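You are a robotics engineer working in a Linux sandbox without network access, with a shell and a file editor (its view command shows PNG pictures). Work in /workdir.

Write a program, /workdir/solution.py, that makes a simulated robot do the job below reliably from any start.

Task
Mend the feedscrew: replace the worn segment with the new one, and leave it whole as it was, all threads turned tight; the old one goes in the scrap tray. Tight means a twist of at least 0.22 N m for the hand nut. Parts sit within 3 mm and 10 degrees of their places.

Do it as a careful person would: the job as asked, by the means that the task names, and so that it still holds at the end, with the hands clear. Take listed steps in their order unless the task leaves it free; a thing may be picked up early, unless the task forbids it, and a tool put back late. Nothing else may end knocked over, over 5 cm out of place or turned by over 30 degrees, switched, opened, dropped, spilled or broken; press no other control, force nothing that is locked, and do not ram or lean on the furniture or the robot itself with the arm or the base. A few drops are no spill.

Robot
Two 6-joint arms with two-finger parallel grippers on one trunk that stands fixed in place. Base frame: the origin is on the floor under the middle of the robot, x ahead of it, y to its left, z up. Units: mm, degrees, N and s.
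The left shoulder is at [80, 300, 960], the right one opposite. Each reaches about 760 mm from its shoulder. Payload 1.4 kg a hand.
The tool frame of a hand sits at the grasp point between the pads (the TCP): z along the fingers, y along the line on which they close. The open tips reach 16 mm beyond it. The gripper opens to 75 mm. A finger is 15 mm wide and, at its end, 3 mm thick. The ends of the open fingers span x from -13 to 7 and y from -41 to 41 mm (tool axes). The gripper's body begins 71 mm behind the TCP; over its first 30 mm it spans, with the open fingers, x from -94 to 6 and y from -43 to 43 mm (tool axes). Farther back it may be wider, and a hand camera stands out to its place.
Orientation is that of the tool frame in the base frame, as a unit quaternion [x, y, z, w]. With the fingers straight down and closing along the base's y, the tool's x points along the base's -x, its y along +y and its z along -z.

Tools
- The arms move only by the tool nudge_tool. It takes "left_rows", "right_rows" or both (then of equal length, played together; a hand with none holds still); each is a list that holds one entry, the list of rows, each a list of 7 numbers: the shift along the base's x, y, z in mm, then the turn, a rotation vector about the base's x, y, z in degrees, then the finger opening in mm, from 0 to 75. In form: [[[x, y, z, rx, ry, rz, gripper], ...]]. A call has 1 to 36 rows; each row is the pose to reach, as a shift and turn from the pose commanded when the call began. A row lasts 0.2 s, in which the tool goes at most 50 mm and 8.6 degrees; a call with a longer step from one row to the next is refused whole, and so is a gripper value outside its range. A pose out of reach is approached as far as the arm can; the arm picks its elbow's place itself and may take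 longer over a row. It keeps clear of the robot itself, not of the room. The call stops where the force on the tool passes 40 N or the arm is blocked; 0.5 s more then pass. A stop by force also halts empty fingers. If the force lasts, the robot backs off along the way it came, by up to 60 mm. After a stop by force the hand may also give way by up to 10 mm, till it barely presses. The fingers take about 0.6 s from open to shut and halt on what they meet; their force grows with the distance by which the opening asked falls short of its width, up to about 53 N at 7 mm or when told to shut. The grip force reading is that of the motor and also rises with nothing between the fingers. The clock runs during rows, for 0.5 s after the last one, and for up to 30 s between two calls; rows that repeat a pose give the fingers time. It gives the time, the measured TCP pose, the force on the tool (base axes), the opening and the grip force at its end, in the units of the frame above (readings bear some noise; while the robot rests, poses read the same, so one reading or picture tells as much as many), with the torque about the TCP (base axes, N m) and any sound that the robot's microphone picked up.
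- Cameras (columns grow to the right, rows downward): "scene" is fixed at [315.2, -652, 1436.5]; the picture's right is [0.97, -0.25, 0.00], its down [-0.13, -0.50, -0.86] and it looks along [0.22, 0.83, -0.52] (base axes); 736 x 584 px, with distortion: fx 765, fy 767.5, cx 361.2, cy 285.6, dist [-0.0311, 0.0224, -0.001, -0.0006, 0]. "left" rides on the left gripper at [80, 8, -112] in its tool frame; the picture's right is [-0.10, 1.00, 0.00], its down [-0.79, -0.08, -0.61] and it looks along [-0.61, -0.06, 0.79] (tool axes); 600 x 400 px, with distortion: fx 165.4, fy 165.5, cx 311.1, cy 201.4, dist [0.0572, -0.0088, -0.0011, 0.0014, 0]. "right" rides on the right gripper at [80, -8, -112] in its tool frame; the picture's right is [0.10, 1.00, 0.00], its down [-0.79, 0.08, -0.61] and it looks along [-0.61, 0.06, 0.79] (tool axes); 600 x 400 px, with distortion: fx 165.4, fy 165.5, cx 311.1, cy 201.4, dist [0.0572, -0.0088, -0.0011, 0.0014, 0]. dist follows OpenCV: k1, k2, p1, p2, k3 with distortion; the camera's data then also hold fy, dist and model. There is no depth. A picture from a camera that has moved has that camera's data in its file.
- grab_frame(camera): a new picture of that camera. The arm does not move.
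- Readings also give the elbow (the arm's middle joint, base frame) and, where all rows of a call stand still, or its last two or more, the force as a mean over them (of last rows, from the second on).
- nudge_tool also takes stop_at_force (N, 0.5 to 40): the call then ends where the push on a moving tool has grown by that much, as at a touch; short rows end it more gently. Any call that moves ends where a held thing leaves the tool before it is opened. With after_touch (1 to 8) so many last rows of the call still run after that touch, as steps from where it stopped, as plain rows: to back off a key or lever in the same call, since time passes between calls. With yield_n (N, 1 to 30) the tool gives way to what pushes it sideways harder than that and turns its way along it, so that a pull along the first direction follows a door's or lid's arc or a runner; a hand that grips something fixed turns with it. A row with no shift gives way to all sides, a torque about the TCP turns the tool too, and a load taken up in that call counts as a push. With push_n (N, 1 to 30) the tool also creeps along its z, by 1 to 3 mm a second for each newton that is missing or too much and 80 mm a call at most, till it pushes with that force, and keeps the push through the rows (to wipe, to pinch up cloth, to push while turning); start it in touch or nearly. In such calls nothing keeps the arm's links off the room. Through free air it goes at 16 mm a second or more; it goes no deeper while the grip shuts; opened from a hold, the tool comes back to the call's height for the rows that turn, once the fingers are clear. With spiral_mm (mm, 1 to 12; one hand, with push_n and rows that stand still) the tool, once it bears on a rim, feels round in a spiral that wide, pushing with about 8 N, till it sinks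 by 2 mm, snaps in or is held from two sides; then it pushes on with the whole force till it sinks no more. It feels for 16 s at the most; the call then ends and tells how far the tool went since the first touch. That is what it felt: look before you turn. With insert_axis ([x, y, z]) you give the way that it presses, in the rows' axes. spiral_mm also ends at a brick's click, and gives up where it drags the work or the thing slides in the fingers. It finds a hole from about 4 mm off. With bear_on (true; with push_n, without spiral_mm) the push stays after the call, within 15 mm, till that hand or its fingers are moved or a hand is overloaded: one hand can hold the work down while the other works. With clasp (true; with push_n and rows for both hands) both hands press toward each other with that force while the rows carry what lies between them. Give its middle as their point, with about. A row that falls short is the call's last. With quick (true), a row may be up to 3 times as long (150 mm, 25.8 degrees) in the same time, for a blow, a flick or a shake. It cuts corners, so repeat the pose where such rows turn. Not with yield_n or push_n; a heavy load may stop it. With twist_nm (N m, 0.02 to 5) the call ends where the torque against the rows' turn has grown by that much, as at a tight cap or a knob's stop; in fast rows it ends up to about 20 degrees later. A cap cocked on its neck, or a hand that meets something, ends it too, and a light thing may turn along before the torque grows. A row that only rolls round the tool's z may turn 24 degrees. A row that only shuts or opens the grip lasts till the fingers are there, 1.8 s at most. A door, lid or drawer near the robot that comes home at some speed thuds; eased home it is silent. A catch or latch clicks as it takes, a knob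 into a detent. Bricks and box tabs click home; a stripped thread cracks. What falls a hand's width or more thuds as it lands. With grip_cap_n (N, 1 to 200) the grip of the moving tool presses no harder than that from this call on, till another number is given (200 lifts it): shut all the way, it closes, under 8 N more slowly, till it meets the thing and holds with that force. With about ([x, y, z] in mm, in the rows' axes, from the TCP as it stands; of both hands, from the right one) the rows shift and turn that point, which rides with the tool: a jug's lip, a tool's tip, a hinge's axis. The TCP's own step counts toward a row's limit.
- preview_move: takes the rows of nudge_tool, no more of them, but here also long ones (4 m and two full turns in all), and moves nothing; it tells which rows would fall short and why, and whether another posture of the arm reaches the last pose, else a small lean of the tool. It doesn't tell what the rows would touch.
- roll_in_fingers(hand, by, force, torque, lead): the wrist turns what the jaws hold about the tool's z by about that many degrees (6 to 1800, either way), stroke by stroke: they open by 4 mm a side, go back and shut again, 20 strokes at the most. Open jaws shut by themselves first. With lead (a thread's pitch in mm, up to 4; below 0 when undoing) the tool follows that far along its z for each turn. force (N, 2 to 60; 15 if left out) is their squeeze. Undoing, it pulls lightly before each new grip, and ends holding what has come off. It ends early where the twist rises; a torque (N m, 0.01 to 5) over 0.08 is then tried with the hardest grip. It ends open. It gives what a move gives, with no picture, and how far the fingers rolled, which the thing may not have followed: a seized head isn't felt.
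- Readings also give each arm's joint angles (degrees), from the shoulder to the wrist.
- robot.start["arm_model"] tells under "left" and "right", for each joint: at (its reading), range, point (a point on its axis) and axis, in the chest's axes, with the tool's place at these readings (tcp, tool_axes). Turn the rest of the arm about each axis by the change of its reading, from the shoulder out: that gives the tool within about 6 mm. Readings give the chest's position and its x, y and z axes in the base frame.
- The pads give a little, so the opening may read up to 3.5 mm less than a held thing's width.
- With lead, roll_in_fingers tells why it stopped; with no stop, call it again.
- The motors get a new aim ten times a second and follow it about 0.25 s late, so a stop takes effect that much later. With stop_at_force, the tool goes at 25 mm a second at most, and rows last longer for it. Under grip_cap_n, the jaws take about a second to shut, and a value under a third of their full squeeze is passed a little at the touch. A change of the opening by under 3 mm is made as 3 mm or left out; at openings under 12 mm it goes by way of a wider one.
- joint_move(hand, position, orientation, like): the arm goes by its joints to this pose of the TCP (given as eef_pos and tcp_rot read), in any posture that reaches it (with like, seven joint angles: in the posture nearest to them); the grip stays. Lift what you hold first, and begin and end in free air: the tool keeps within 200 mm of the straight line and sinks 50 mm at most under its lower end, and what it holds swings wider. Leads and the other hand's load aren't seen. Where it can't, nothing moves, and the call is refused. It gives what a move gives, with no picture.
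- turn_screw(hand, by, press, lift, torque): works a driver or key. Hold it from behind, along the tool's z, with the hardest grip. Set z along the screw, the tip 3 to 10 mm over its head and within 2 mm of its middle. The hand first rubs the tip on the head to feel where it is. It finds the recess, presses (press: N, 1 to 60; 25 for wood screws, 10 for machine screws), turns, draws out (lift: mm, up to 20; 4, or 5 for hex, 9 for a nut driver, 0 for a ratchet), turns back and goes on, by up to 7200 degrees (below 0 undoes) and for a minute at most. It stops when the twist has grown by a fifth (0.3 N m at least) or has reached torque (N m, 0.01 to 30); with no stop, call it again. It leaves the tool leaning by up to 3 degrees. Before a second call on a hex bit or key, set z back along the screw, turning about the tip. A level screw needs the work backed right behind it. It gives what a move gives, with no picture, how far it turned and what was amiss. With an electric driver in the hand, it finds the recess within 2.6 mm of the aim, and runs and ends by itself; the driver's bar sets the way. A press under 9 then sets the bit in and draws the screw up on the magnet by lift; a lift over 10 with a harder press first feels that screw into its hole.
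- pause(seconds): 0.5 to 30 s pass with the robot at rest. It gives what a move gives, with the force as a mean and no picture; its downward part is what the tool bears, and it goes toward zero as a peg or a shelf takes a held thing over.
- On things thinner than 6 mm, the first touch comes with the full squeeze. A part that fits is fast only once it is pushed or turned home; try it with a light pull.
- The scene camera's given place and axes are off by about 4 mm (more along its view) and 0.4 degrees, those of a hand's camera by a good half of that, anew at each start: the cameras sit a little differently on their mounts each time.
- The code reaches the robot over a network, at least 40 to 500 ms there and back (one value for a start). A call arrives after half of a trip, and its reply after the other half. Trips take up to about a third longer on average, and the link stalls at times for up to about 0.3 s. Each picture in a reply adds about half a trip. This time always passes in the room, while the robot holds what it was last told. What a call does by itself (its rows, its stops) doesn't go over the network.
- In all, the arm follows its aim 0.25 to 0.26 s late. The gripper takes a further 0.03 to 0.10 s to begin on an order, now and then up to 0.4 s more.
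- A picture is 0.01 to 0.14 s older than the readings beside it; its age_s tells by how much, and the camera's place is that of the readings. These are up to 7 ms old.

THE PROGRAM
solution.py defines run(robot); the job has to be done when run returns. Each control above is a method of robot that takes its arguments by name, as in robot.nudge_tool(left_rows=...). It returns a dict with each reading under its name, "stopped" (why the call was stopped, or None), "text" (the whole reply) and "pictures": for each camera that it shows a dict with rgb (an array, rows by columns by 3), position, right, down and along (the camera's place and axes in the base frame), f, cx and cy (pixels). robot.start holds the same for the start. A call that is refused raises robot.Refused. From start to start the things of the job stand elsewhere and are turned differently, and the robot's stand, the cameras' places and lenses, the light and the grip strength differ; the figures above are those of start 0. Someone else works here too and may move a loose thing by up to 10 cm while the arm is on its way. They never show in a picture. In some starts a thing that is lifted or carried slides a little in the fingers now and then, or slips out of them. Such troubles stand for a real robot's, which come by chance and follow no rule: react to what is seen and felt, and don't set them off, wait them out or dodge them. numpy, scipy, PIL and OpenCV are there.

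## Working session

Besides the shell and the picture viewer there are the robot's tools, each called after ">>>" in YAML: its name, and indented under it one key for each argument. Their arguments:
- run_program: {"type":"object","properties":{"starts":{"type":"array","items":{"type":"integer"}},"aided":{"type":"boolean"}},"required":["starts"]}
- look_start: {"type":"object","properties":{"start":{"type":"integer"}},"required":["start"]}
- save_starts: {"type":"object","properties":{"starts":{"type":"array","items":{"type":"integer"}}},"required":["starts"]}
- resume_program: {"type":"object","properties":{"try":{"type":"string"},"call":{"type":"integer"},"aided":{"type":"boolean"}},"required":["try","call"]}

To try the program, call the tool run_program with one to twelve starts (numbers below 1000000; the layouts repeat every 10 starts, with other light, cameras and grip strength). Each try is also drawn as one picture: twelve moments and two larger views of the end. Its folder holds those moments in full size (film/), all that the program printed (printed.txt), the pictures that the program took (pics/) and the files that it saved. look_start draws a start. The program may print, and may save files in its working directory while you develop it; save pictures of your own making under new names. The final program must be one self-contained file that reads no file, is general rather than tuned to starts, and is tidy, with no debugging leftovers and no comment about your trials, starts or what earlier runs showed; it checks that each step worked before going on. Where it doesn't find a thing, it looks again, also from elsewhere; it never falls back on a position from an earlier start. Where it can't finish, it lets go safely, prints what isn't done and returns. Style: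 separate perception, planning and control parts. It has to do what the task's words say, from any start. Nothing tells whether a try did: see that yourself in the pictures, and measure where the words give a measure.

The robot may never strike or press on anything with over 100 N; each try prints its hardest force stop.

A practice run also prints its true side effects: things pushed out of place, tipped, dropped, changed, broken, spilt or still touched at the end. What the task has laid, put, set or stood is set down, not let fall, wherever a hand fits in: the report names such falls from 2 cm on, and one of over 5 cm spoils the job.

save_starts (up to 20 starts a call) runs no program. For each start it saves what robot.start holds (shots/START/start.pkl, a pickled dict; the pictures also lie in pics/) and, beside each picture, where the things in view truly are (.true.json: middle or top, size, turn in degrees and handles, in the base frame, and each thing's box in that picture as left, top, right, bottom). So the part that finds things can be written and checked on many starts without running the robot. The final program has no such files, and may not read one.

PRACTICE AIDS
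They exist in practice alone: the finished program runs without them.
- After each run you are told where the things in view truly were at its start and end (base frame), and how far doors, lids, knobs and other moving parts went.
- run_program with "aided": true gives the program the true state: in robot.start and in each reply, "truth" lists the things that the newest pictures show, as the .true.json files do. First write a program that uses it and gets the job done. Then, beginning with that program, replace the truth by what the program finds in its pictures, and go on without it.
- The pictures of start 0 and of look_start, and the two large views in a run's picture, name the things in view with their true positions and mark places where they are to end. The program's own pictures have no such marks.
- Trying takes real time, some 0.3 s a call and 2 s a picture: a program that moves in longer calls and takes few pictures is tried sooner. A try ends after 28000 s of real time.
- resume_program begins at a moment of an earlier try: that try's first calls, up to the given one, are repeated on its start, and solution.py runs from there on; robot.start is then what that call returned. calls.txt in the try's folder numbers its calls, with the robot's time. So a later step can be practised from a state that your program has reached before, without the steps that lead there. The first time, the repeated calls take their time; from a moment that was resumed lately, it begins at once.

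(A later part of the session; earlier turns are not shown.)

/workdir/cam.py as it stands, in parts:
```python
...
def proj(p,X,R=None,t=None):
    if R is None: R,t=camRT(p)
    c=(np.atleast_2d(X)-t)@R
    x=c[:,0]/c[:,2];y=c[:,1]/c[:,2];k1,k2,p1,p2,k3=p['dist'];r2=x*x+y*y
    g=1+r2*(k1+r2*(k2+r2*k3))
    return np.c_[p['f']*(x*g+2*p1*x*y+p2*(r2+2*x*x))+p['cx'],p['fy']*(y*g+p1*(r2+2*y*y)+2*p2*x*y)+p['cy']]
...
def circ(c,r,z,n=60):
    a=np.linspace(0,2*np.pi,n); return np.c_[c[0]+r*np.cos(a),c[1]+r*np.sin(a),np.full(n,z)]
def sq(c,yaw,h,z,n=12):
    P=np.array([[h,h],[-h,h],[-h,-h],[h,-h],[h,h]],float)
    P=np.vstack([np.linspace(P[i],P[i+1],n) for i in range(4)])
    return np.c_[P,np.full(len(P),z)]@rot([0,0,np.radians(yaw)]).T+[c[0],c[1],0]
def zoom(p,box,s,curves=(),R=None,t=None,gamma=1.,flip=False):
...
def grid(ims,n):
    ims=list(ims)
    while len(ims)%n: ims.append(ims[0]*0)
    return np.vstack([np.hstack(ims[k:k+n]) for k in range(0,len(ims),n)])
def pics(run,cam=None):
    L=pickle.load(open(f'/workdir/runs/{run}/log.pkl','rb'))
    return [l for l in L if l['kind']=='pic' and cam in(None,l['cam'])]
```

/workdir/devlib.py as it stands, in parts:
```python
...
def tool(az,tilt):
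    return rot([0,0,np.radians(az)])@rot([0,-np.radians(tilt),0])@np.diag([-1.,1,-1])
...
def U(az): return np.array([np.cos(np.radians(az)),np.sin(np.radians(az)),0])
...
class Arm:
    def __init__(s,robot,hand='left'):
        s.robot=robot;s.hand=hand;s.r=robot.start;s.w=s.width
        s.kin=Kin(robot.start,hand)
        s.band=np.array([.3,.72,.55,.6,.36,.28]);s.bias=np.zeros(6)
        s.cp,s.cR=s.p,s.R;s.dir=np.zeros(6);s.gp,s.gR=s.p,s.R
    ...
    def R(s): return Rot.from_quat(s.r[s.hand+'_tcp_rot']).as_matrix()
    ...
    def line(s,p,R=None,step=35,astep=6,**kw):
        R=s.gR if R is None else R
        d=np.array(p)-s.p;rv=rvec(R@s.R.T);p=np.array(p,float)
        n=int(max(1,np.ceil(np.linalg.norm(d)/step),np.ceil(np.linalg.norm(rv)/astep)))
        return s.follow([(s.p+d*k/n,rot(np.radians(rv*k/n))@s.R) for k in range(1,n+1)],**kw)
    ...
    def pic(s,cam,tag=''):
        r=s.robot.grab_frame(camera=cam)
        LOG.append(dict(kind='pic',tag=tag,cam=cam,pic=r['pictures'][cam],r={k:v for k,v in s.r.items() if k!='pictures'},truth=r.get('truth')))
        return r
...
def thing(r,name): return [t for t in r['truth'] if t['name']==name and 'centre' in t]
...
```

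```bash
cd /workdir; R=$(ls -d runs/* | tail -1); echo $R; head -14 $R/printed.txt | cut -c1-180; python3 -c "
from cam import *
import glob
P=pics(sorted(glob.glob('runs/*'))[-1][5:])
ims=[]
for l in P:
    r=l['r'];p=np.array(r['left_eef_pos']);R=Rot.from_quat(r['left_tcp_rot']).as_matrix()
    C=[np.array([[x,0,z] for x,z in seg])@R.T+p for seg in ([(-13,16),(7,16),(7,-16),(-13,-16),(-13,16)],[(-94,-71),(6,-71)],[(0,-3),(0,3)],[(-3,0),(3,0)],[(80,-107),(80,-117)],[(75,-112),(85,-112)])]
    c=proj(l['pic'],p-R[:,2]*50)[0].astype(int)
    ims.append(zoom(l['pic'],(c[0]-110,c[1]-100,c[0]+110,c[1]+100),3,C,gamma=0.6,flip=l['cam']!='scene'))
cv2.imwrite('v/a.png',grid(ims,3))
"
```

```text
runs/007_start4
right t=345 p=[391.5 -90.1 840.8] err=[1.5 -0.1 0.8] [0.1 -0.2 0.0] F=[-1.1 0.1 -2.2] M=[-0.03, 0.03, -0.07] w=74.9 g=0.0  
free p [401.0 39.9 765.5] lead [-0.54  0.24 -0.45 -0.47 -0.42 -0.27] tau [ 0.46 -0.44  0.82  0.55 -0.21 -0.  ] F [3.6, -1.6, -2.9] [0.02, -0.01, 0.07]
T35 down p [401.8 38.6 765.6] lead [-0.63  1.01 -0.38 -0.94 -0.49 -0.41] tau [-0.15  0.14  0.67  0.35 -0.   -0.  ] F [1.4, -1.6, -0.5] [0.09, 0.01, 0.03]
T35 down p [403.9 37.1 766.6] lead [-0.61  1.88 -0.39 -1.04 -0.47 -0.33] tau [-0.4   1.03  0.82  0.34  0.13 -0.02] F [-0.1, -1.1, 2.3] [0.05, 0.01, 0.0]
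T35 down p [404.6 37.1 762.9] lead [-0.53  2.11 -0.56 -0.8  -0.41 -0.34] tau [ 0.05  0.69  0.35  0.11 -0.05 -0.  ] F [-0.2, 0.2, 1.9] [0.05, 0.01, 0.03]
T35 down p [404.2 37.2 757.4] lead [-0.57  2.03 -0.41 -1.17 -0.44 -0.29] tau [ 0.02  0.98  0.74  0.29 -0.03 -0.  ] F [0.4, -0.3, 2.3] [0.06, 0.04, 0.02]
T35 down p [404.2 36.7 755.6] lead [-0.66  2.61 -0.46 -1.58 -0.56 -0.45] tau [ 0.    1.39  0.19 -0.11 -0.01  0.04] F [-1.7, 1.4, 4.8] [0.1, 0.1, -0.03]
T35 down p [404.4 36.9 755.2] lead [-0.63  3.48 -0.58 -2.23 -0.62 -0.52] tau [-0.03  3.37  0.48 -0.12 -0.02  0.03] F [-4.4, 3.3, 11.2] [0.11, 0.08, -0.01]
T35 down p [404.4 36.9 755.3] lead [-0.63  4.44 -0.6  -3.16 -0.62 -0.52] tau [ 0.09  4.48  0.66 -0.17 -0.04  0.01] F [-5.6, 4.5, 14.9] [0.13, 0.16, 0.01]
T35 down p [404.4 36.9 755.0] lead [-0.63  5.34 -0.65 -4.01 -0.62 -0.52] tau [-0.31  5.62  0.77 -0.22  0.1  -0.04] F [-7.8, 5.0, 18.7] [0.14, 0.17, 0.02]
free p [441.5 18.4 767.7] lead [-0.37  0.4  -0.58 -0.43  0.04 -0.07] tau [-0.08 -0.4   0.42  0.15  0.06  0.04] F [2.0, -1.5, -1.9] [0.01, 0.02, -0.07]
T50 down p [442.4 17.3 768.6] lead [-0.44  1.3  -0.71 -0.67 -0.06 -0.14] tau [ 0.1   0.51  0.7   0.32 -0.02  0.04] F [1.3, -0.6, 0.6] [0.02, 0.03, -0.04]
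T50 down p [444.3 16.3 769.4] lead [-0.38  2.08 -0.81 -0.63  0.03 -0.11] tau [ 0.25  0.44 -0.01  0.   -0.05  0.05] F [-0.4, 1.1, 1.5] [0.02, 0.06, -0.06]
T50 down p [443.2 16.9 762.8] lead [-0.42  1.96 -0.94 -0.67 -0.06 -0.15] tau [ 0.62  0.09 -0.08 -0.08 -0.21  0.08] F [0.5, 1.3, 0.6] [0.07, 0.08, -0.02]
```

View /workdir/v/a.png

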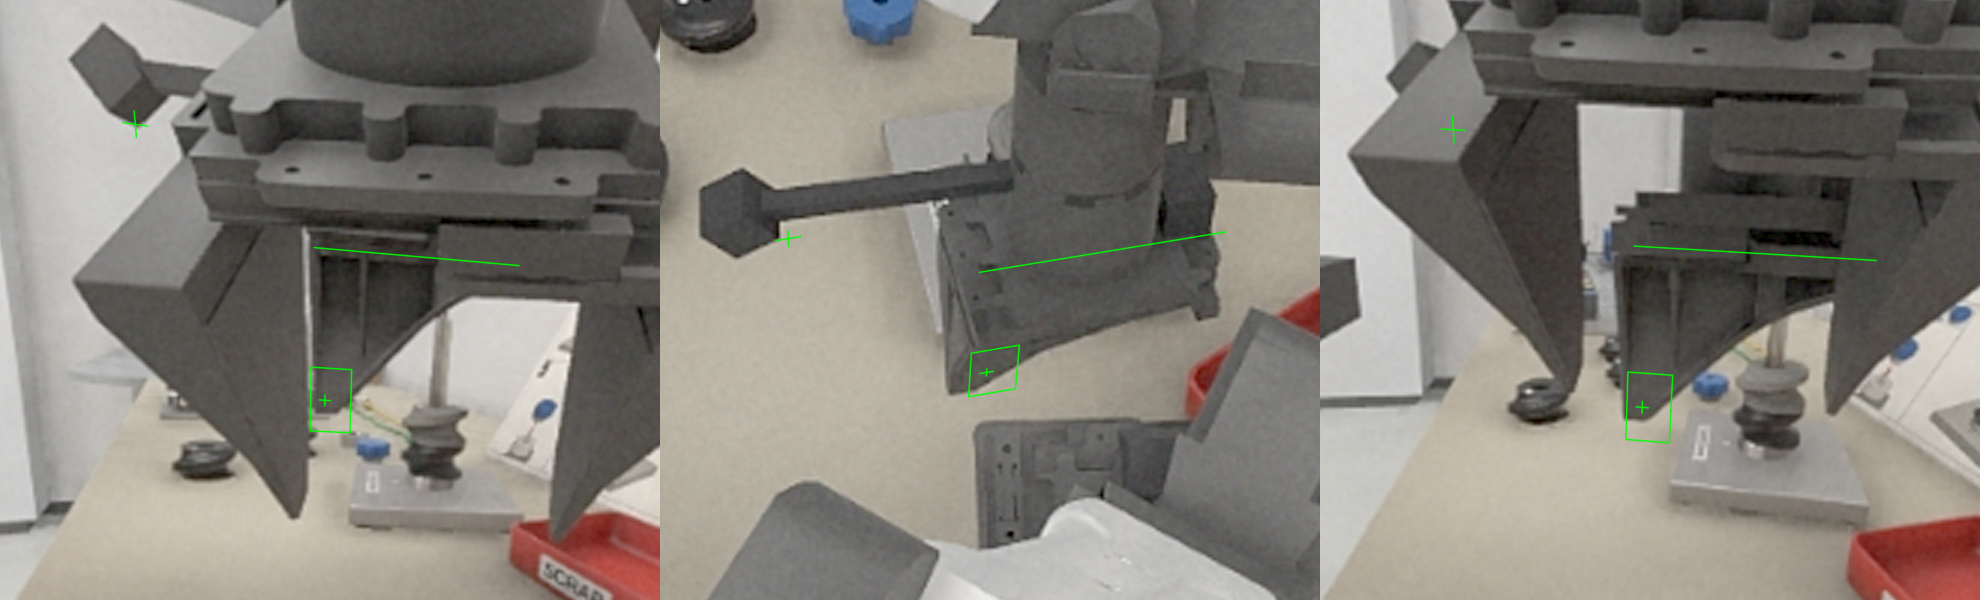

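```bash
cd /workdir; cat > e7.py <<'E'
def exp(robot):
    a=Arm(robot);b=Arm(robot,'right')
    if b.p[2]<1000: b.line(b.p+[-20,0,150]);b.line([250,-380,1040])
    a.line([a.p[0]-30,a.p[1],max(a.p[2],1000)])
    a.line([330,250,1060],tool(-10,8));a.pic('left','over1');r=a.pic('scene','over1')
    a.line([330,100,1060],tool(-36,8));r=a.pic('left','over2')
    m=np.array(thing(r,'mandrel')[0]['centre']);m[2]=0
    az0=np.degrees(np.arctan2(m[1]-300,m[0]-60))
    for daz,t,back,z in [(0,22,80,960),(50,28,70,945),(0,33,60,930),(-50,28,70,945),(0,33,60,930),(-30,42,80,870),(0,48,90,830),(30,42,80,870),(0,25,90,840),(0,46,70,900),(0,30,10,965)]:
        a.line(m+Z*z-back*U(az0+daz),tool(az0+daz,t))
        a.pic('left',f'{daz}_{t}_{back}_{z}')
    a.line(m+Z*965-90*U(az0),tool(az0,30))
    for p,az,t in [([430,380,900],-15,25),([400,340,850],10,30),([330,420,900],0,15)]:
        a.line(p,tool(az,t));a.pic('left','park')
E
cat devlib.py e7.py > solution.py
```

```text
(no output)
```

>>> run_program:
  starts: [20,21,22,23,25,26,27,28,29]
  aided: true

```text
start 20: the program ran to its end; ended at 57 s after 37 calls; force stops 0; side effects: none; picture: runs/008_start20/film.png
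truly, at the start (base frame, mm): mandrel middle [530.0, 226.0, 826.0], turned -134.0 degrees; segment middle [530.0, 226.0, 782.0], turned -134.0 degrees; segment middle [516.0, 381.0, 754.0], turned -58.0 degrees; segment middle [530.0, 226.0, 839.0], turned -134.0 degrees; segment middle [530.0, 226.0, 867.0], turned -134.0 degrees; end collar middle [530.0, 226.0, 889.0], turned -134.0 degrees; hand nut middle [530.0, 226.0, 909.0], turned -134.0 degrees; worn segment middle [530.0, 226.0, 810.0], turned -134.0 degrees; scrap tray top [606.0, -64.0, 744.0], turned -53.0 degrees; lab beaker middle [550.0, -460.0, 917.0], turned -90.0 degrees; green plug middle [707.0, 435.0, 747.0], turned -180.0 degrees; yellow plug middle [749.0, 427.0, 747.0], turned 0.0 degrees; scrap tray middle [606.0, -64.0, 754.0], turned -53.0 degrees; top left counter drawer middle [622.0, -520.0, 744.0], slid to 0.0 (shut 0.0, open 445.0); lab bottle middle [720.0, -350.0, 938.0], turned -90.0 degrees; cap middle [720.0, -350.0, 999.0], turned -90.0 degrees
truly, at the end (base frame, mm): mandrel middle [530.0, 226.0, 826.0], turned -134.0 degrees; segment middle [530.0, 226.0, 782.0], turned -134.0 degrees; segment middle [516.0, 381.0, 754.0], turned -58.0 degrees; segment middle [530.0, 226.0, 839.0], turned -134.0 degrees; segment middle [530.0, 226.0, 867.0], turned -134.0 degrees; end collar middle [530.0, 226.0, 889.0], turned -134.0 degrees; hand nut middle [530.0, 226.0, 909.0], turned -134.0 degrees; worn segment middle [530.0, 226.0, 810.0], turned -134.0 degrees; scrap tray top [606.0, -64.0, 744.0], turned -53.0 degrees; lab beaker middle [550.0, -460.0, 917.0], turned -90.0 degrees; leak tester middle [519.0, 808.0, 768.0], turned -90.0 degrees; green plug middle [707.0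, 435.0, 747.0], turned -180.0 degrees; yellow plug middle [749.0, 427.0, 747.0], turned 0.0 degrees
truly, parts that move: top left counter drawer slides from 0 (shut) to 445 (open) mm: 0 at the start, 0 to 0 on the way, 0 at the end
IK short 4.0311208258867905
IK short 6.675746036350853
IK short 16.189740357224444

start 21: the program ran to its end; ended at 39 s after 37 calls; force stops 0; side effects: none; picture: runs/008_start21/film.png
truly, at the start (base frame, mm): mandrel middle [517.0, 212.0, 826.0], turned -93.0 degrees; segment middle [517.0, 212.0, 782.0], turned -93.0 degrees; segment middle [536.0, 382.0, 754.0], turned -64.0 degrees; segment middle [517.0, 212.0, 839.0], turned -93.0 degrees; segment middle [517.0, 212.0, 867.0], turned -93.0 degrees; end collar middle [517.0, 212.0, 889.0], turned -93.0 degrees; hand nut middle [517.0, 212.0, 909.0], turned -93.0 degrees; worn segment middle [517.0, 212.0, 810.0], turned -93.0 degrees; scrap tray top [621.0, 6.0, 744.0], turned -83.0 degrees; lab beaker middle [550.0, -460.0, 917.0], turned -90.0 degrees; green plug middle [707.0, 435.0, 747.0], turned -180.0 degrees; scrap tray middle [621.0, 6.0, 754.0], turned -83.0 degrees; top left counter drawer middle [622.0, -520.0, 744.0], slid to 0.0 (shut 0.0, open 445.0); yellow plug middle [749.0, 427.0, 747.0], turned 0.0 degrees; lab bottle middle [720.0, -350.0, 938.0], turned -90.0 degrees; cap middle [720.0, -350.0, 999.0], turned -90.0 degrees
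truly, at the end (base frame, mm): mandrel middle [517.0, 212.0, 826.0], turned -93.0 degrees; segment middle [517.0, 212.0, 782.0], turned -93.0 degrees; segment middle [536.0, 382.0, 754.0], turned -64.0 degrees; segment middle [517.0, 212.0, 839.0], turned -93.0 degrees; segment middle [517.0, 212.0, 867.0], turned -93.0 degrees; end collar middle [517.0, 212.0, 889.0], turned -93.0 degrees; hand nut middle [517.0, 212.0, 909.0], turned -93.0 degrees; worn segment middle [517.0, 212.0, 810.0], turned -93.0 degrees; scrap tray top [621.0, 6.0, 744.0], turned -83.0 degrees; lab beaker middle [550.0, -460.0, 917.0], turned -90.0 degrees; green plug middle [707.0, 435.0, 747.0], turned -180.0 degrees; yellow plug middle [749.0, 427.0, 747.0], turned 0.0 degrees
truly, parts that move: top left counter drawer slides from 0 (shut) to 445 (open) mm: 0 at the start, 0 to 0 on the way, 0 at the end
IK short 7.173844125580108
IK short 16.568776076835086

start 22: the program ran to its end; ended at 35 s after 35 calls; force stops 0; side effects: none; picture: runs/008_start22/film.png
truly, at the start (base frame, mm): mandrel middle [426.0, 221.0, 826.0], turned -58.0 degrees; segment middle [426.0, 221.0, 782.0], turned -58.0 degrees; segment middle [331.0, 330.0, 754.0], turned 175.0 degrees; segment middle [426.0, 221.0, 839.0], turned -58.0 degrees; segment middle [426.0, 221.0, 867.0], turned -58.0 degrees; end collar middle [426.0, 221.0, 889.0], turned -58.0 degrees; hand nut middle [426.0, 221.0, 909.0], turned -58.0 degrees; worn segment middle [426.0, 221.0, 810.0], turned -58.0 degrees; scrap tray top [508.0, -3.0, 744.0], turned -62.0 degrees; lab beaker middle [450.0, -460.0, 917.0], turned -90.0 degrees; cap middle [620.0, -350.0, 999.0], turned -90.0 degrees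; top left counter drawer middle [522.0, -520.0, 744.0], slid to 0.0 (shut 0.0, open 445.0); lab bottle middle [620.0, -350.0, 938.0], turned -90.0 degrees; green plug middle [607.0, 435.0, 747.0], turned -180.0 degrees
truly, at the end (base frame, mm): mandrel middle [426.0, 221.0, 826.0], turned -58.0 degrees; segment middle [426.0, 221.0, 782.0], turned -58.0 degrees; segment middle [331.0, 330.0, 754.0], turned 175.0 degrees; segment middle [426.0, 221.0, 839.0], turned -58.0 degrees; segment middle [426.0, 221.0, 867.0], turned -58.0 degrees; end collar middle [426.0, 221.0, 889.0], turned -58.0 degrees; hand nut middle [426.0, 221.0, 909.0], turned -58.0 degrees; worn segment middle [426.0, 221.0, 810.0], turned -58.0 degrees; scrap tray top [508.0, -3.0, 744.0], turned -62.0 degrees; lab beaker middle [450.0, -460.0, 917.0], turned -90.0 degrees; green plug middle [607.0, 435.0, 747.0], turned -180.0 degrees; yellow plug middle [649.0, 427.0, 747.0], turned 0.0 degrees; cap middle [620.0, -350.0, 999.0], turned -90.0 degrees; top left counter drawer middle [522.0, -520.0, 744.0], slid to 0.0 (shut 0.0, open 445.0); lab bottle middle [620.0, -350.0, 938.0], turned -90.0 degrees; leak tester middle [419.0, 808.0, 768.0], turned -90.0 degrees
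truly, parts that move: top left counter drawer slides from 0 (shut) to 445 (open) mm: 0 at the start, 0 to 0 on the way, 0 at the end
IK short 6.812476922992792
IK short 16.010053271696027

start 23: the program ran to its end; ended at 47 s after 37 calls; force stops 0; side effects: none; picture: runs/008_start23/film.png
truly, at the start (base frame, mm): mandrel middle [482.0, 56.0, 826.0], turned -77.0 degrees; segment middle [482.0, 56.0, 782.0], turned -77.0 degrees; segment middle [330.0, 147.0, 754.0], turned -33.0 degrees; segment middle [482.0, 56.0, 839.0], turned -77.0 degrees; segment middle [482.0, 56.0, 867.0], turned -77.0 degrees; end collar middle [482.0, 56.0, 889.0], turned -77.0 degrees; hand nut middle [482.0, 56.0, 909.0], turned -77.0 degrees; worn segment middle [482.0, 56.0, 810.0], turned -77.0 degrees; scrap tray top [538.0, -131.0, 744.0], turned -61.0 degrees; scrap tray middle [538.0, -131.0, 754.0], turned -61.0 degrees; green plug middle [607.0, 385.0, 747.0], turned -180.0 degrees; yellow plug middle [649.0, 377.0, 747.0], turned 0.0 degrees; lab beaker middle [450.0, -510.0, 917.0], turned -90.0 degrees; lab bottle middle [620.0, -400.0, 938.0], turned -90.0 degrees; cap middle [620.0, -400.0, 999.0], turned -90.0 degrees; top left counter drawer middle [522.0, -570.0, 744.0], slid to 0.0 (shut 0.0, open 445.0)
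truly, at the end (base frame, mm): mandrel middle [482.0, 56.0, 826.0], turned -77.0 degrees; segment middle [482.0, 56.0, 782.0], turned -77.0 degrees; segment middle [330.0, 147.0, 754.0], turned -33.0 degrees; segment middle [482.0, 56.0, 839.0], turned -77.0 degrees; segment middle [482.0, 56.0, 867.0], turned -77.0 degrees; end collar middle [482.0, 56.0, 889.0], turned -77.0 degrees; hand nut middle [482.0, 56.0, 909.0], turned -77.0 degrees; worn segment middle [482.0, 56.0, 810.0], turned -77.0 degrees; scrap tray top [538.0, -131.0, 744.0], turned -61.0 degrees; lab beaker middle [450.0, -510.0, 917.0], turned -90.0 degrees; green plug middle [607.0, 385.0, 747.0], turned -180.0 degrees; lab bottle middle [620.0, -400.0, 938.0], turned -90.0 degrees; yellow plug middle [649.0, 377.0, 747.0], turned 0.0 degrees; leak tester middle [419.0, 758.0, 768.0], turned -90.0 degrees; scrap tray middle [538.0, -131.0, 754.0], turned -61.0 degrees; top left counter drawer middle [522.0, -570.0, 744.0], slid to 0.0 (shut 0.0, open 445.0)
truly, parts that move: top left counter drawer slides from 0 (shut) to 445 (open) mm: 0 at the start, 0 to 0 on the way, 0 at the end
IK short 32.36320581968058
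IK short 7.003882673145824
IK short 12.419658652113814
IK short 6.984519127057688
IK short 16.670901757875818

start 25: the program ran to its end; ended at 49 s after 37 calls; force stops 0; side effects: none; picture: runs/008_start25/film.png
truly, at the start (base frame, mm): mandrel middle [493.0, 38.0, 826.0], turned -124.0 degrees; segment middle [493.0, 38.0, 782.0], turned -124.0 degrees; segment middle [376.0, 230.0, 754.0], turned -62.0 degrees; segment middle [493.0, 38.0, 839.0], turned -124.0 degrees; segment middle [493.0, 38.0, 867.0], turned -124.0 degrees; end collar middle [493.0, 38.0, 889.0], turned -124.0 degrees; hand nut middle [493.0, 38.0, 909.0], turned -124.0 degrees; worn segment middle [493.0, 38.0, 810.0], turned -124.0 degrees; scrap tray top [556.0, -192.0, 744.0], turned -59.0 degrees; green plug middle [657.0, 335.0, 747.0], turned -180.0 degrees; scrap tray middle [556.0, -192.0, 754.0], turned -59.0 degrees; lab beaker middle [500.0, -560.0, 917.0], turned -90.0 degrees; yellow plug middle [699.0, 327.0, 747.0], turned 0.0 degrees; lab bottle middle [670.0, -450.0, 938.0], turned -90.0 degrees; cap middle [670.0, -450.0, 999.0], turned -90.0 degrees; leak tester middle [469.0, 708.0, 768.0], turned -90.0 degrees
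truly, at the end (base frame, mm): mandrel middle [493.0, 38.0, 826.0], turned -124.0 degrees; segment middle [493.0, 38.0, 782.0], turned -124.0 degrees; segment middle [376.0, 230.0, 754.0], turned -62.0 degrees; segment middle [493.0, 38.0, 839.0], turned -124.0 degrees; segment middle [493.0, 38.0, 867.0], turned -124.0 degrees; end collar middle [493.0, 38.0, 889.0], turned -124.0 degrees; hand nut middle [493.0, 38.0, 909.0], turned -124.0 degrees; worn segment middle [493.0, 38.0, 810.0], turned -124.0 degrees; scrap tray top [556.0, -192.0, 744.0], turned -59.0 degrees; leak tester middle [469.0, 708.0, 768.0], turned -90.0 degrees; lab beaker middle [500.0, -560.0, 917.0], turned -90.0 degrees; green plug middle [657.0, 335.0, 747.0], turned -180.0 degrees; cap middle [670.0, -450.0, 999.0], turned -90.0 degrees; yellow plug middle [699.0, 327.0, 747.0], turned 0.0 degrees; lab bottle middle [670.0, -450.0, 938.0], turned -90.0 degrees
IK short 5.66192880563962
IK short 7.2336483372208695
IK short 16.264579843441155

start 26: the program ran to its end; ended at 41 s after 35 calls; force stops 0; side effects: none; picture: runs/008_start26/film.png
truly, at the start (base frame, mm): mandrel middle [498.0, 225.0, 826.0], turned -102.0 degrees; segment middle [498.0, 225.0, 782.0], turned -102.0 degrees; segment middle [523.0, 367.0, 754.0], turned -76.0 degrees; segment middle [498.0, 225.0, 839.0], turned -102.0 degrees; segment middle [498.0, 225.0, 867.0], turned -102.0 degrees; end collar middle [498.0, 225.0, 889.0], turned -102.0 degrees; hand nut middle [498.0, 225.0, 909.0], turned -102.0 degrees; worn segment middle [498.0, 225.0, 810.0], turned -102.0 degrees; scrap tray top [508.0, 44.0, 744.0], turned -89.0 degrees; lab beaker middle [450.0, -460.0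, 917.0], turned -90.0 degrees; cap middle [620.0, -350.0, 999.0], turned -90.0 degrees; lab bottle middle [620.0, -350.0, 938.0], turned -90.0 degrees; top left counter drawer middle [522.0, -520.0, 744.0], slid to 0.0 (shut 0.0, open 445.0); scrap tray middle [508.0, 44.0, 754.0], turned -89.0 degrees
truly, at the end (base frame, mm): mandrel middle [498.0, 225.0, 826.0], turned -102.0 degrees; segment middle [498.0, 225.0, 782.0], turned -102.0 degrees; segment middle [523.0, 367.0, 754.0], turned -76.0 degrees; segment middle [498.0, 225.0, 839.0], turned -102.0 degrees; segment middle [498.0, 225.0, 867.0], turned -102.0 degrees; end collar middle [498.0, 225.0, 889.0], turned -102.0 degrees; hand nut middle [498.0, 225.0, 909.0], turned -102.0 degrees; worn segment middle [498.0, 225.0, 810.0], turned -102.0 degrees; scrap tray top [508.0, 44.0, 744.0], turned -89.0 degrees; lab beaker middle [450.0, -460.0, 917.0], turned -90.0 degrees; green plug middle [607.0, 435.0, 747.0], turned -180.0 degrees; yellow plug middle [649.0, 427.0, 747.0], turned 0.0 degrees; cap middle [620.0, -350.0, 999.0], turned -90.0 degrees; lab bottle middle [620.0, -350.0, 938.0], turned -90.0 degrees; top left counter drawer middle [522.0, -520.0, 744.0], slid to 0.0 (shut 0.0, open 445.0); leak tester middle [419.0, 808.0, 768.0], turned -90.0 degrees
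truly, parts that move: top left counter drawer slides from 0 (shut) to 445 (open) mm: 0 at the start, 0 to 0 on the way, 0 at the end
IK short 7.3052752885185015
IK short 16.32865862360065

start 27: the program crashed; ended at 0 s after 1 calls; force stops 0; side effects: none; picture: runs/008_start27/film.png
truly, at the start (base frame, mm): mandrel middle [514.0, 114.0, 826.0], turned -38.0 degrees; segment middle [514.0, 114.0, 782.0], turned -38.0 degrees; segment middle [340.0, 171.0, 754.0], turned -28.0 degrees; segment middle [514.0, 114.0, 839.0], turned -38.0 degrees; segment middle [514.0, 114.0, 867.0], turned -38.0 degrees; end collar middle [514.0, 114.0, 889.0], turned -38.0 degrees; hand nut middle [514.0, 114.0, 909.0], turned -38.0 degrees; worn segment middle [514.0, 114.0, 810.0], turned -38.0 degrees; scrap tray top [527.0, -98.0, 744.0], turned -125.0 degrees; lab beaker middle [450.0, -460.0, 917.0], turned -90.0 degrees; cap middle [620.0, -350.0, 999.0], turned -90.0 degrees; top left counter drawer middle [522.0, -520.0, 744.0], slid to 0.0 (shut 0.0, open 445.0); lab bottle middle [620.0, -350.0, 938.0], turned -90.0 degrees; green plug middle [607.0, 435.0, 747.0], turned -180.0 degrees
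truly, at the end (base frame, mm): mandrel middle [514.0, 114.0, 826.0], turned -38.0 degrees; segment middle [514.0, 114.0, 782.0], turned -38.0 degrees; segment middle [340.0, 171.0, 754.0], turned -28.0 degrees; segment middle [514.0, 114.0, 839.0], turned -38.0 degrees; segment middle [514.0, 114.0, 867.0], turned -38.0 degrees; end collar middle [514.0, 114.0, 889.0], turned -38.0 degrees; hand nut middle [514.0, 114.0, 909.0], turned -38.0 degrees; worn segment middle [514.0, 114.0, 810.0], turned -38.0 degrees; scrap tray top [527.0, -98.0, 744.0], turned -125.0 degrees; lab beaker middle [450.0, -460.0, 917.0], turned -90.0 degrees; cap middle [620.0, -350.0, 999.0], turned -90.0 degrees; top left counter drawer middle [522.0, -520.0, 744.0], slid to 0.0 (shut 0.0, open 445.0); lab bottle middle [620.0, -350.0, 938.0], turned -90.0 degrees; green plug middle [607.0, 435.0, 747.0], turned -180.0 degrees
truly, parts that move: top left counter drawer slides from 0 (shut) to 445 (open) mm: 0 at the start, 0 to 0 on the way, 0 at the end
Traceback (most recent call last):
  File "solution.py", line 113, in run
    try: exp(robot)
         ~~~^^^^^^^
  File "solution.py", line 118, in exp
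    a.line([a.p[0]-30,a.p[1],max(a.p[2],1000)])
    ~~~~~~^^^^^^^^^^^^^^^^^^^^^^^^^^^^^^^^^^^^^
  File "solution.py", line 97, in line
    return s.follow([(s.p+d*k/n,rot(np.radians(rv*k/n))@s.R) for k in range(1,n+1)],**kw)
           ~~~~~~~~^^^^^^^^^^^^^^^^^^^^^^^^^^^^^^^^^^^^^^^^^^^^^^^^^^^^^^^^^^^^^^^^^^^^^^
  File "solution.py", line 88, in follow
    r=s.rows(rows+[rows[-1]]*hold,**kw)
  File "solution.py", line 66, in rows
    s.r=s.robot.nudge_tool(**{s.hand+'_rows':[[list(map(float,r)) for r in rows]]},**kw)
        ~~~~~~~~~~~~~~~~~~^^^^^^^^^^^^^^^^^^^^^^^^^^^^^^^^^^^^^^^^^^^^^^^^^^^^^^^^^^^^^^
Refused: 75.1 is not a number from 0 to 75

start 28: the program crashed; ended at 0 s after 1 calls; force stops 0; side effects: none; picture: runs/008_start28/film.png
truly, at the start (base frame, mm): mandrel middle [495.0, 71.0, 826.0], turned -120.0 degrees; segment middle [495.0, 71.0, 782.0], turned -120.0 degrees; segment middle [435.0, 284.0, 754.0], turned -43.0 degrees; segment middle [495.0, 71.0, 839.0], turned -120.0 degrees; segment middle [495.0, 71.0, 867.0], turned -120.0 degrees; end collar middle [495.0, 71.0, 889.0], turned -120.0 degrees; hand nut middle [495.0, 71.0, 909.0], turned -120.0 degrees; worn segment middle [495.0, 71.0, 810.0], turned -120.0 degrees; scrap tray top [590.0, -153.0, 744.0], turned -67.0 degrees; green plug middle [657.0, 335.0, 747.0], turned -180.0 degrees; lab beaker middle [500.0, -560.0, 917.0], turned -90.0 degrees; yellow plug middle [699.0, 327.0, 747.0], turned 0.0 degrees; scrap tray middle [590.0, -153.0, 754.0], turned -67.0 degrees; lab bottle middle [670.0, -450.0, 938.0], turned -90.0 degrees; cap middle [670.0, -450.0, 999.0], turned -90.0 degrees; leak tester middle [469.0, 708.0, 768.0], turned -90.0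 degrees
truly, at the end (base frame, mm): mandrel middle [495.0, 71.0, 826.0], turned -120.0 degrees; segment middle [495.0, 71.0, 782.0], turned -120.0 degrees; segment middle [435.0, 284.0, 754.0], turned -43.0 degrees; segment middle [495.0, 71.0, 839.0], turned -120.0 degrees; segment middle [495.0, 71.0, 867.0], turned -120.0 degrees; end collar middle [495.0, 71.0, 889.0], turned -120.0 degrees; hand nut middle [495.0, 71.0, 909.0], turned -120.0 degrees; worn segment middle [495.0, 71.0, 810.0], turned -120.0 degrees; scrap tray top [590.0, -153.0, 744.0], turned -67.0 degrees; green plug middle [657.0, 335.0, 747.0], turned -180.0 degrees; lab beaker middle [500.0, -560.0, 917.0], turned -90.0 degrees; yellow plug middle [699.0, 327.0, 747.0], turned 0.0 degrees; scrap tray middle [590.0, -153.0, 754.0], turned -67.0 degrees; lab bottle middle [670.0, -450.0, 938.0], turned -90.0 degrees; cap middle [670.0, -450.0, 999.0], turned -90.0 degrees; leak tester middle [469.0, 708.0, 768.0], turned -90.0 degrees
Traceback (most recent call last):
  File "solution.py", line 113, in run
    try: exp(robot)
         ~~~^^^^^^^
  File "solution.py", line 117, in exp
    if b.p[2]<1000: b.line(b.p+[-20,0,150]);b.line([250,-380,1040])
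                    ~~~~~~^^^^^^^^^^^^^^^^^
  File "solution.py", line 97, in line
    return s.follow([(s.p+d*k/n,rot(np.radians(rv*k/n))@s.R) for k in range(1,n+1)],**kw)
           ~~~~~~~~^^^^^^^^^^^^^^^^^^^^^^^^^^^^^^^^^^^^^^^^^^^^^^^^^^^^^^^^^^^^^^^^^^^^^^
  File "solution.py", line 88, in follow
    r=s.rows(rows+[rows[-1]]*hold,**kw)
  File "solution.py", line 66, in rows
    s.r=s.robot.nudge_tool(**{s.hand+'_rows':[[list(map(float,r)) for r in rows]]},**kw)
        ~~~~~~~~~~~~~~~~~~^^^^^^^^^^^^^^^^^^^^^^^^^^^^^^^^^^^^^^^^^^^^^^^^^^^^^^^^^^^^^^
Refused: 75.1 is not a number from 0 to 75

start 29: the program ran to its end; ended at 42 s after 37 calls; force stops 0; side effects: none; picture: runs/008_start29/film.png
truly, at the start (base frame, mm): mandrel middle [486.0, 59.0, 826.0], turned -53.0 degrees; segment middle [486.0, 59.0, 782.0], turned -53.0 degrees; segment middle [384.0, 207.0, 754.0], turned -74.0 degrees; segment middle [486.0, 59.0, 839.0], turned -53.0 degrees; segment middle [486.0, 59.0, 867.0], turned -53.0 degrees; end collar middle [486.0, 59.0, 889.0], turned -53.0 degrees; hand nut middle [486.0, 59.0, 909.0], turned -53.0 degrees; worn segment middle [486.0, 59.0, 810.0], turned -53.0 degrees; scrap tray top [464.0, -129.0, 744.0], turned -127.0 degrees; scrap tray middle [464.0, -129.0, 754.0], turned -127.0 degrees; green plug middle [607.0, 335.0, 747.0], turned -180.0 degrees; yellow plug middle [649.0, 327.0, 747.0], turned 0.0 degrees; lab bottle middle [620.0, -450.0, 938.0], turned -90.0 degrees; lab beaker middle [450.0, -560.0, 917.0], turned -90.0 degrees; cap middle [620.0, -450.0, 999.0], turned -90.0 degrees; top left counter drawer middle [522.0, -620.0, 744.0], slid to 0.0 (shut 0.0, open 445.0)
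truly, at the end (base frame, mm): mandrel middle [486.0, 59.0, 826.0], turned -53.0 degrees; segment middle [486.0, 59.0, 782.0], turned -53.0 degrees; segment middle [384.0, 207.0, 754.0], turned -74.0 degrees; segment middle [486.0, 59.0, 839.0], turned -53.0 degrees; segment middle [486.0, 59.0, 867.0], turned -53.0 degrees; end collar middle [486.0, 59.0, 889.0], turned -53.0 degrees; hand nut middle [486.0, 59.0, 909.0], turned -53.0 degrees; worn segment middle [486.0, 59.0, 810.0], turned -53.0 degrees; scrap tray top [464.0, -129.0, 744.0], turned -127.0 degrees; leak tester middle [419.0, 708.0, 768.0], turned -90.0 degrees; lab beaker middle [450.0, -560.0, 917.0], turned -90.0 degrees; green plug middle [607.0, 335.0, 747.0], turned -180.0 degrees; cap middle [620.0, -450.0, 999.0], turned -90.0 degrees; yellow plug middle [649.0, 327.0, 747.0], turned 0.0 degrees; lab bottle middle [620.0, -450.0, 938.0], turned -90.0 degrees; scrap tray middle [464.0, -129.0, 754.0], turned -127.0 degrees
truly, parts that move: top left counter drawer slides from 0 (shut) to 445 (open) mm: 0 at the start, 0 to 0 on the way, 0 at the end
IK short 20.080599072916325
IK short 7.405699272789871
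IK short 16.27398897650363
```

```bash
cd /workdir; ls runs
```

```text
002_start4
003_start4
004_start4
005_start4
006_start4
007_start4
008_start20
008_start21
008_start22
008_start23
008_start25
008_start26
008_start27
008_start28
008_start29
```

```bash
cd /workdir; sed -i 's/s.w=s.width$/s.w=min(75.,s.width)/' devlib.py
python3 -c "
from cam import *
ims=[]
for s in (20,21,22,23,25,26,29):
    P=pics(f'008_start{s}','left')
    t=[x for x in P[4]['truth'] if x['name']=='mandrel'][0];c=t['centre']
    C=[sq(c,t['yaw'],65,756),circ(c,19,921)]
    ims.append(zoom(P[4]['pic'],(200,0,420,230),2,C,flip=True))
cv2.imwrite('v/a.png',grid(ims,4))
"
```

```text
(no output)
```

View /workdir/v/a.png

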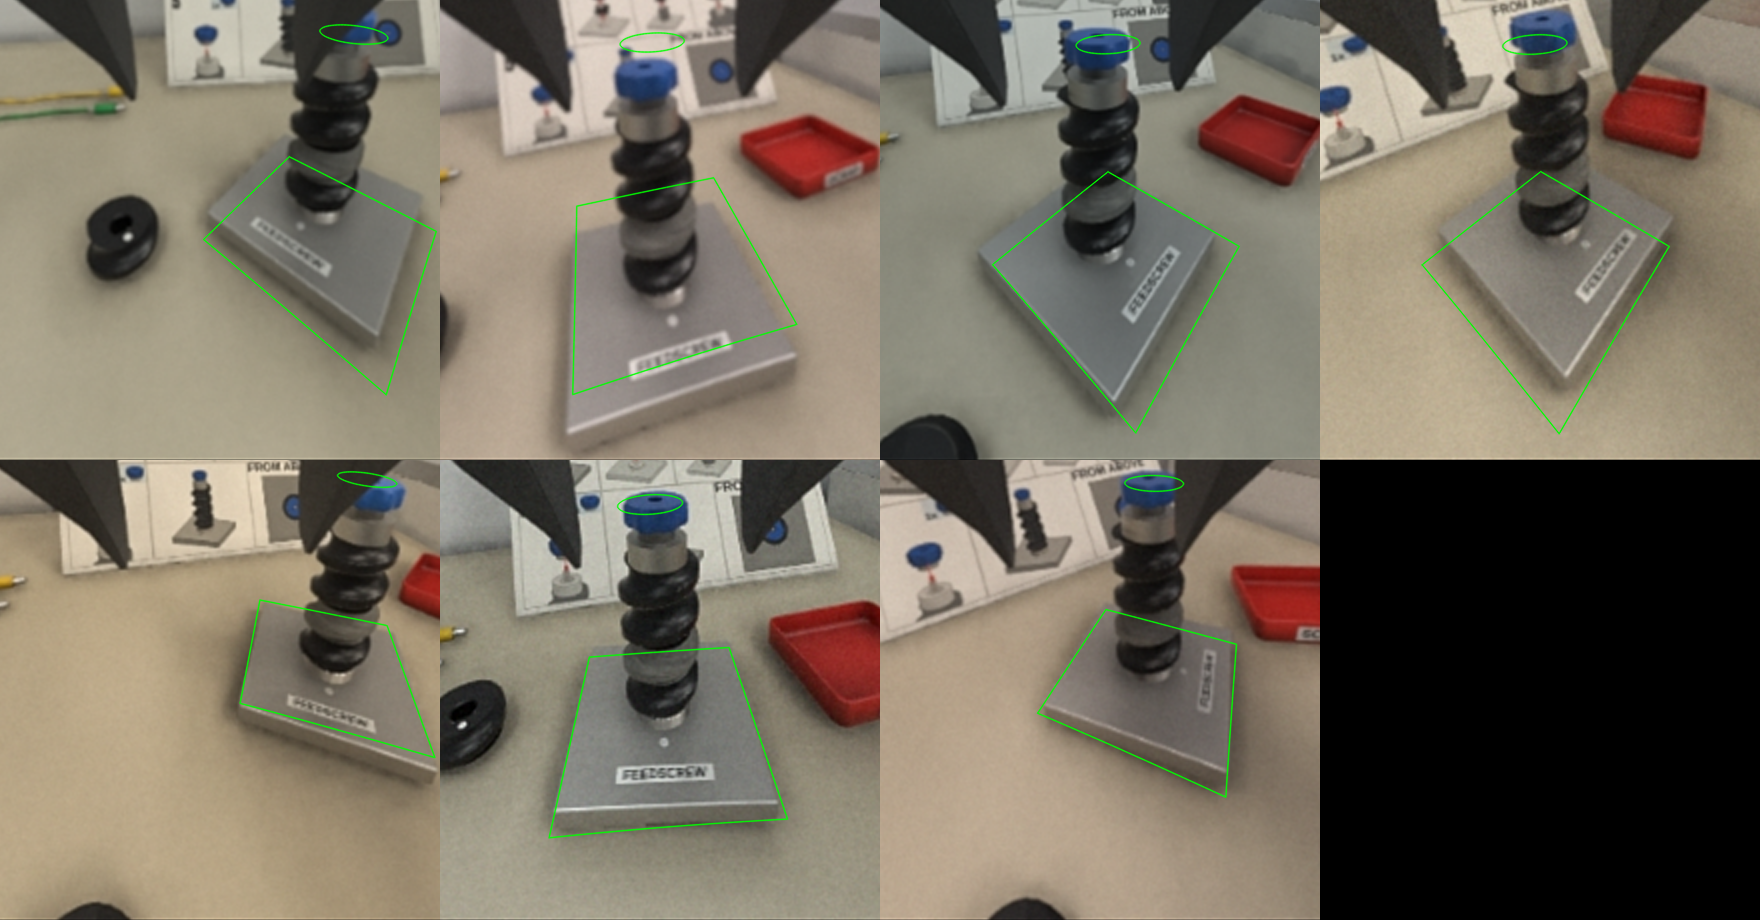

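```bash
cd /workdir; python3 -c "
import pickle,numpy as np
for s in (20,29):
    L=[l for l in pickle.load(open(f'runs/008_start{s}/log.pkl','rb')) if l['kind']=='move']
    for l in L[2:11]:
        r=l['r']
        print(s,r['time_s'],len(l['rows']),r['left_eef_pos'],r['left_joint angles'],[x[:230] for x in r['text'].split('\n') if not x.startswith(('left_','right_','time','chest','left joints'))])
"
```

```text
20 5.2 5 [369.7, 298.3, 998.0] [0.0, 17.5, 0.0, 80.0, 81.6, 89.3, -0.5] []
20 7.0 4 [328.1, 247.8, 1060.2] [10.8, 5.1, 0.0, 79.8, 86.8, 89.9, 0.6] []
20 10.0 6 [330.4, 169.6, 1058.5] [25.5, 11.0, 0.0, 73.4, 87.2, 90.0, 1.7] ['left hand out of reach, approached as far as the arm can: row 3 (row 3: joint 4 at its end (1 is at the shoulder); short by 10.0 mm and 2.0 degrees)']
20 13.2 8 [441.2, 316.6, 955.4] [-3.0, 16.2, 0.0, 91.4, 53.5, 88.9, 0.5] []
20 16.6 9 [469.1, 255.4, 943.8] [9.7, 21.6, 0.0, 87.1, 56.1, 111.1, 59.5] []
20 20.8 13 [464.8, 312.0, 927.4] [-3.1, 12.5, 0.0, 105.2, 32.0, 86.8, 0.9] []
20 24.9 13 [486.8, 361.6, 941.7] [-11.7, 31.2, 0.0, 72.9, 65.2, 68.5, -57.5] []
20 28.2 9 [464.7, 305.5, 927.0] [-2.3, 12.2, 0.0, 105.7, 31.5, 86.4, 0.1] []
20 31.5 9 [464.9, 349.1, 866.0] [-14.9, 18.8, 0.0, 113.8, 19.3, 61.5, -35.8] []
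29 5.0 5 [368.2, 297.0, 999.0] [0.4, 17.4, 0.0, 80.0, 82.0, 89.5, -0.3] []
29 6.4 4 [330.5, 248.5, 1061.7] [10.7, 5.8, 0.0, 78.8, 87.2, 89.9, 0.4] []
29 8.1 6 [334.5, 138.6, 1058.9] [30.4, 14.5, 0.0, 68.9, 87.2, 90.3, 1.4] ['left hand out of reach, approached as far as the arm can: row 4 (row 4: joint 4 at its end (1 is at the shoulder); short by 12.0 mm and 2.0 degrees)']
29 10.1 6 [409.6, 146.7, 954.8] [23.5, 15.2, 0.0, 92.9, 51.9, 89.8, 0.8] []
29 12.8 10 [411.0, 78.4, 939.6] [36.4, 24.2, 0.0, 84.3, 58.3, 113.0, 60.4] []
29 15.7 11 [427.6, 132.5, 926.8] [23.9, 11.8, 0.0, 106.3, 31.0, 88.9, 0.8] []
29 18.7 11 [467.7, 169.4, 937.6] [13.9, 28.4, 0.0, 78.3, 60.7, 67.5, -57.8] []
29 21.4 10 [428.5, 126.2, 926.1] [24.6, 12.3, 0.0, 106.0, 30.4, 88.6, 0.6] []
29 23.7 8 [442.5, 164.1, 861.7] [11.9, 17.7, 0.0, 117.1, 15.1, 62.5, -35.5] []
```

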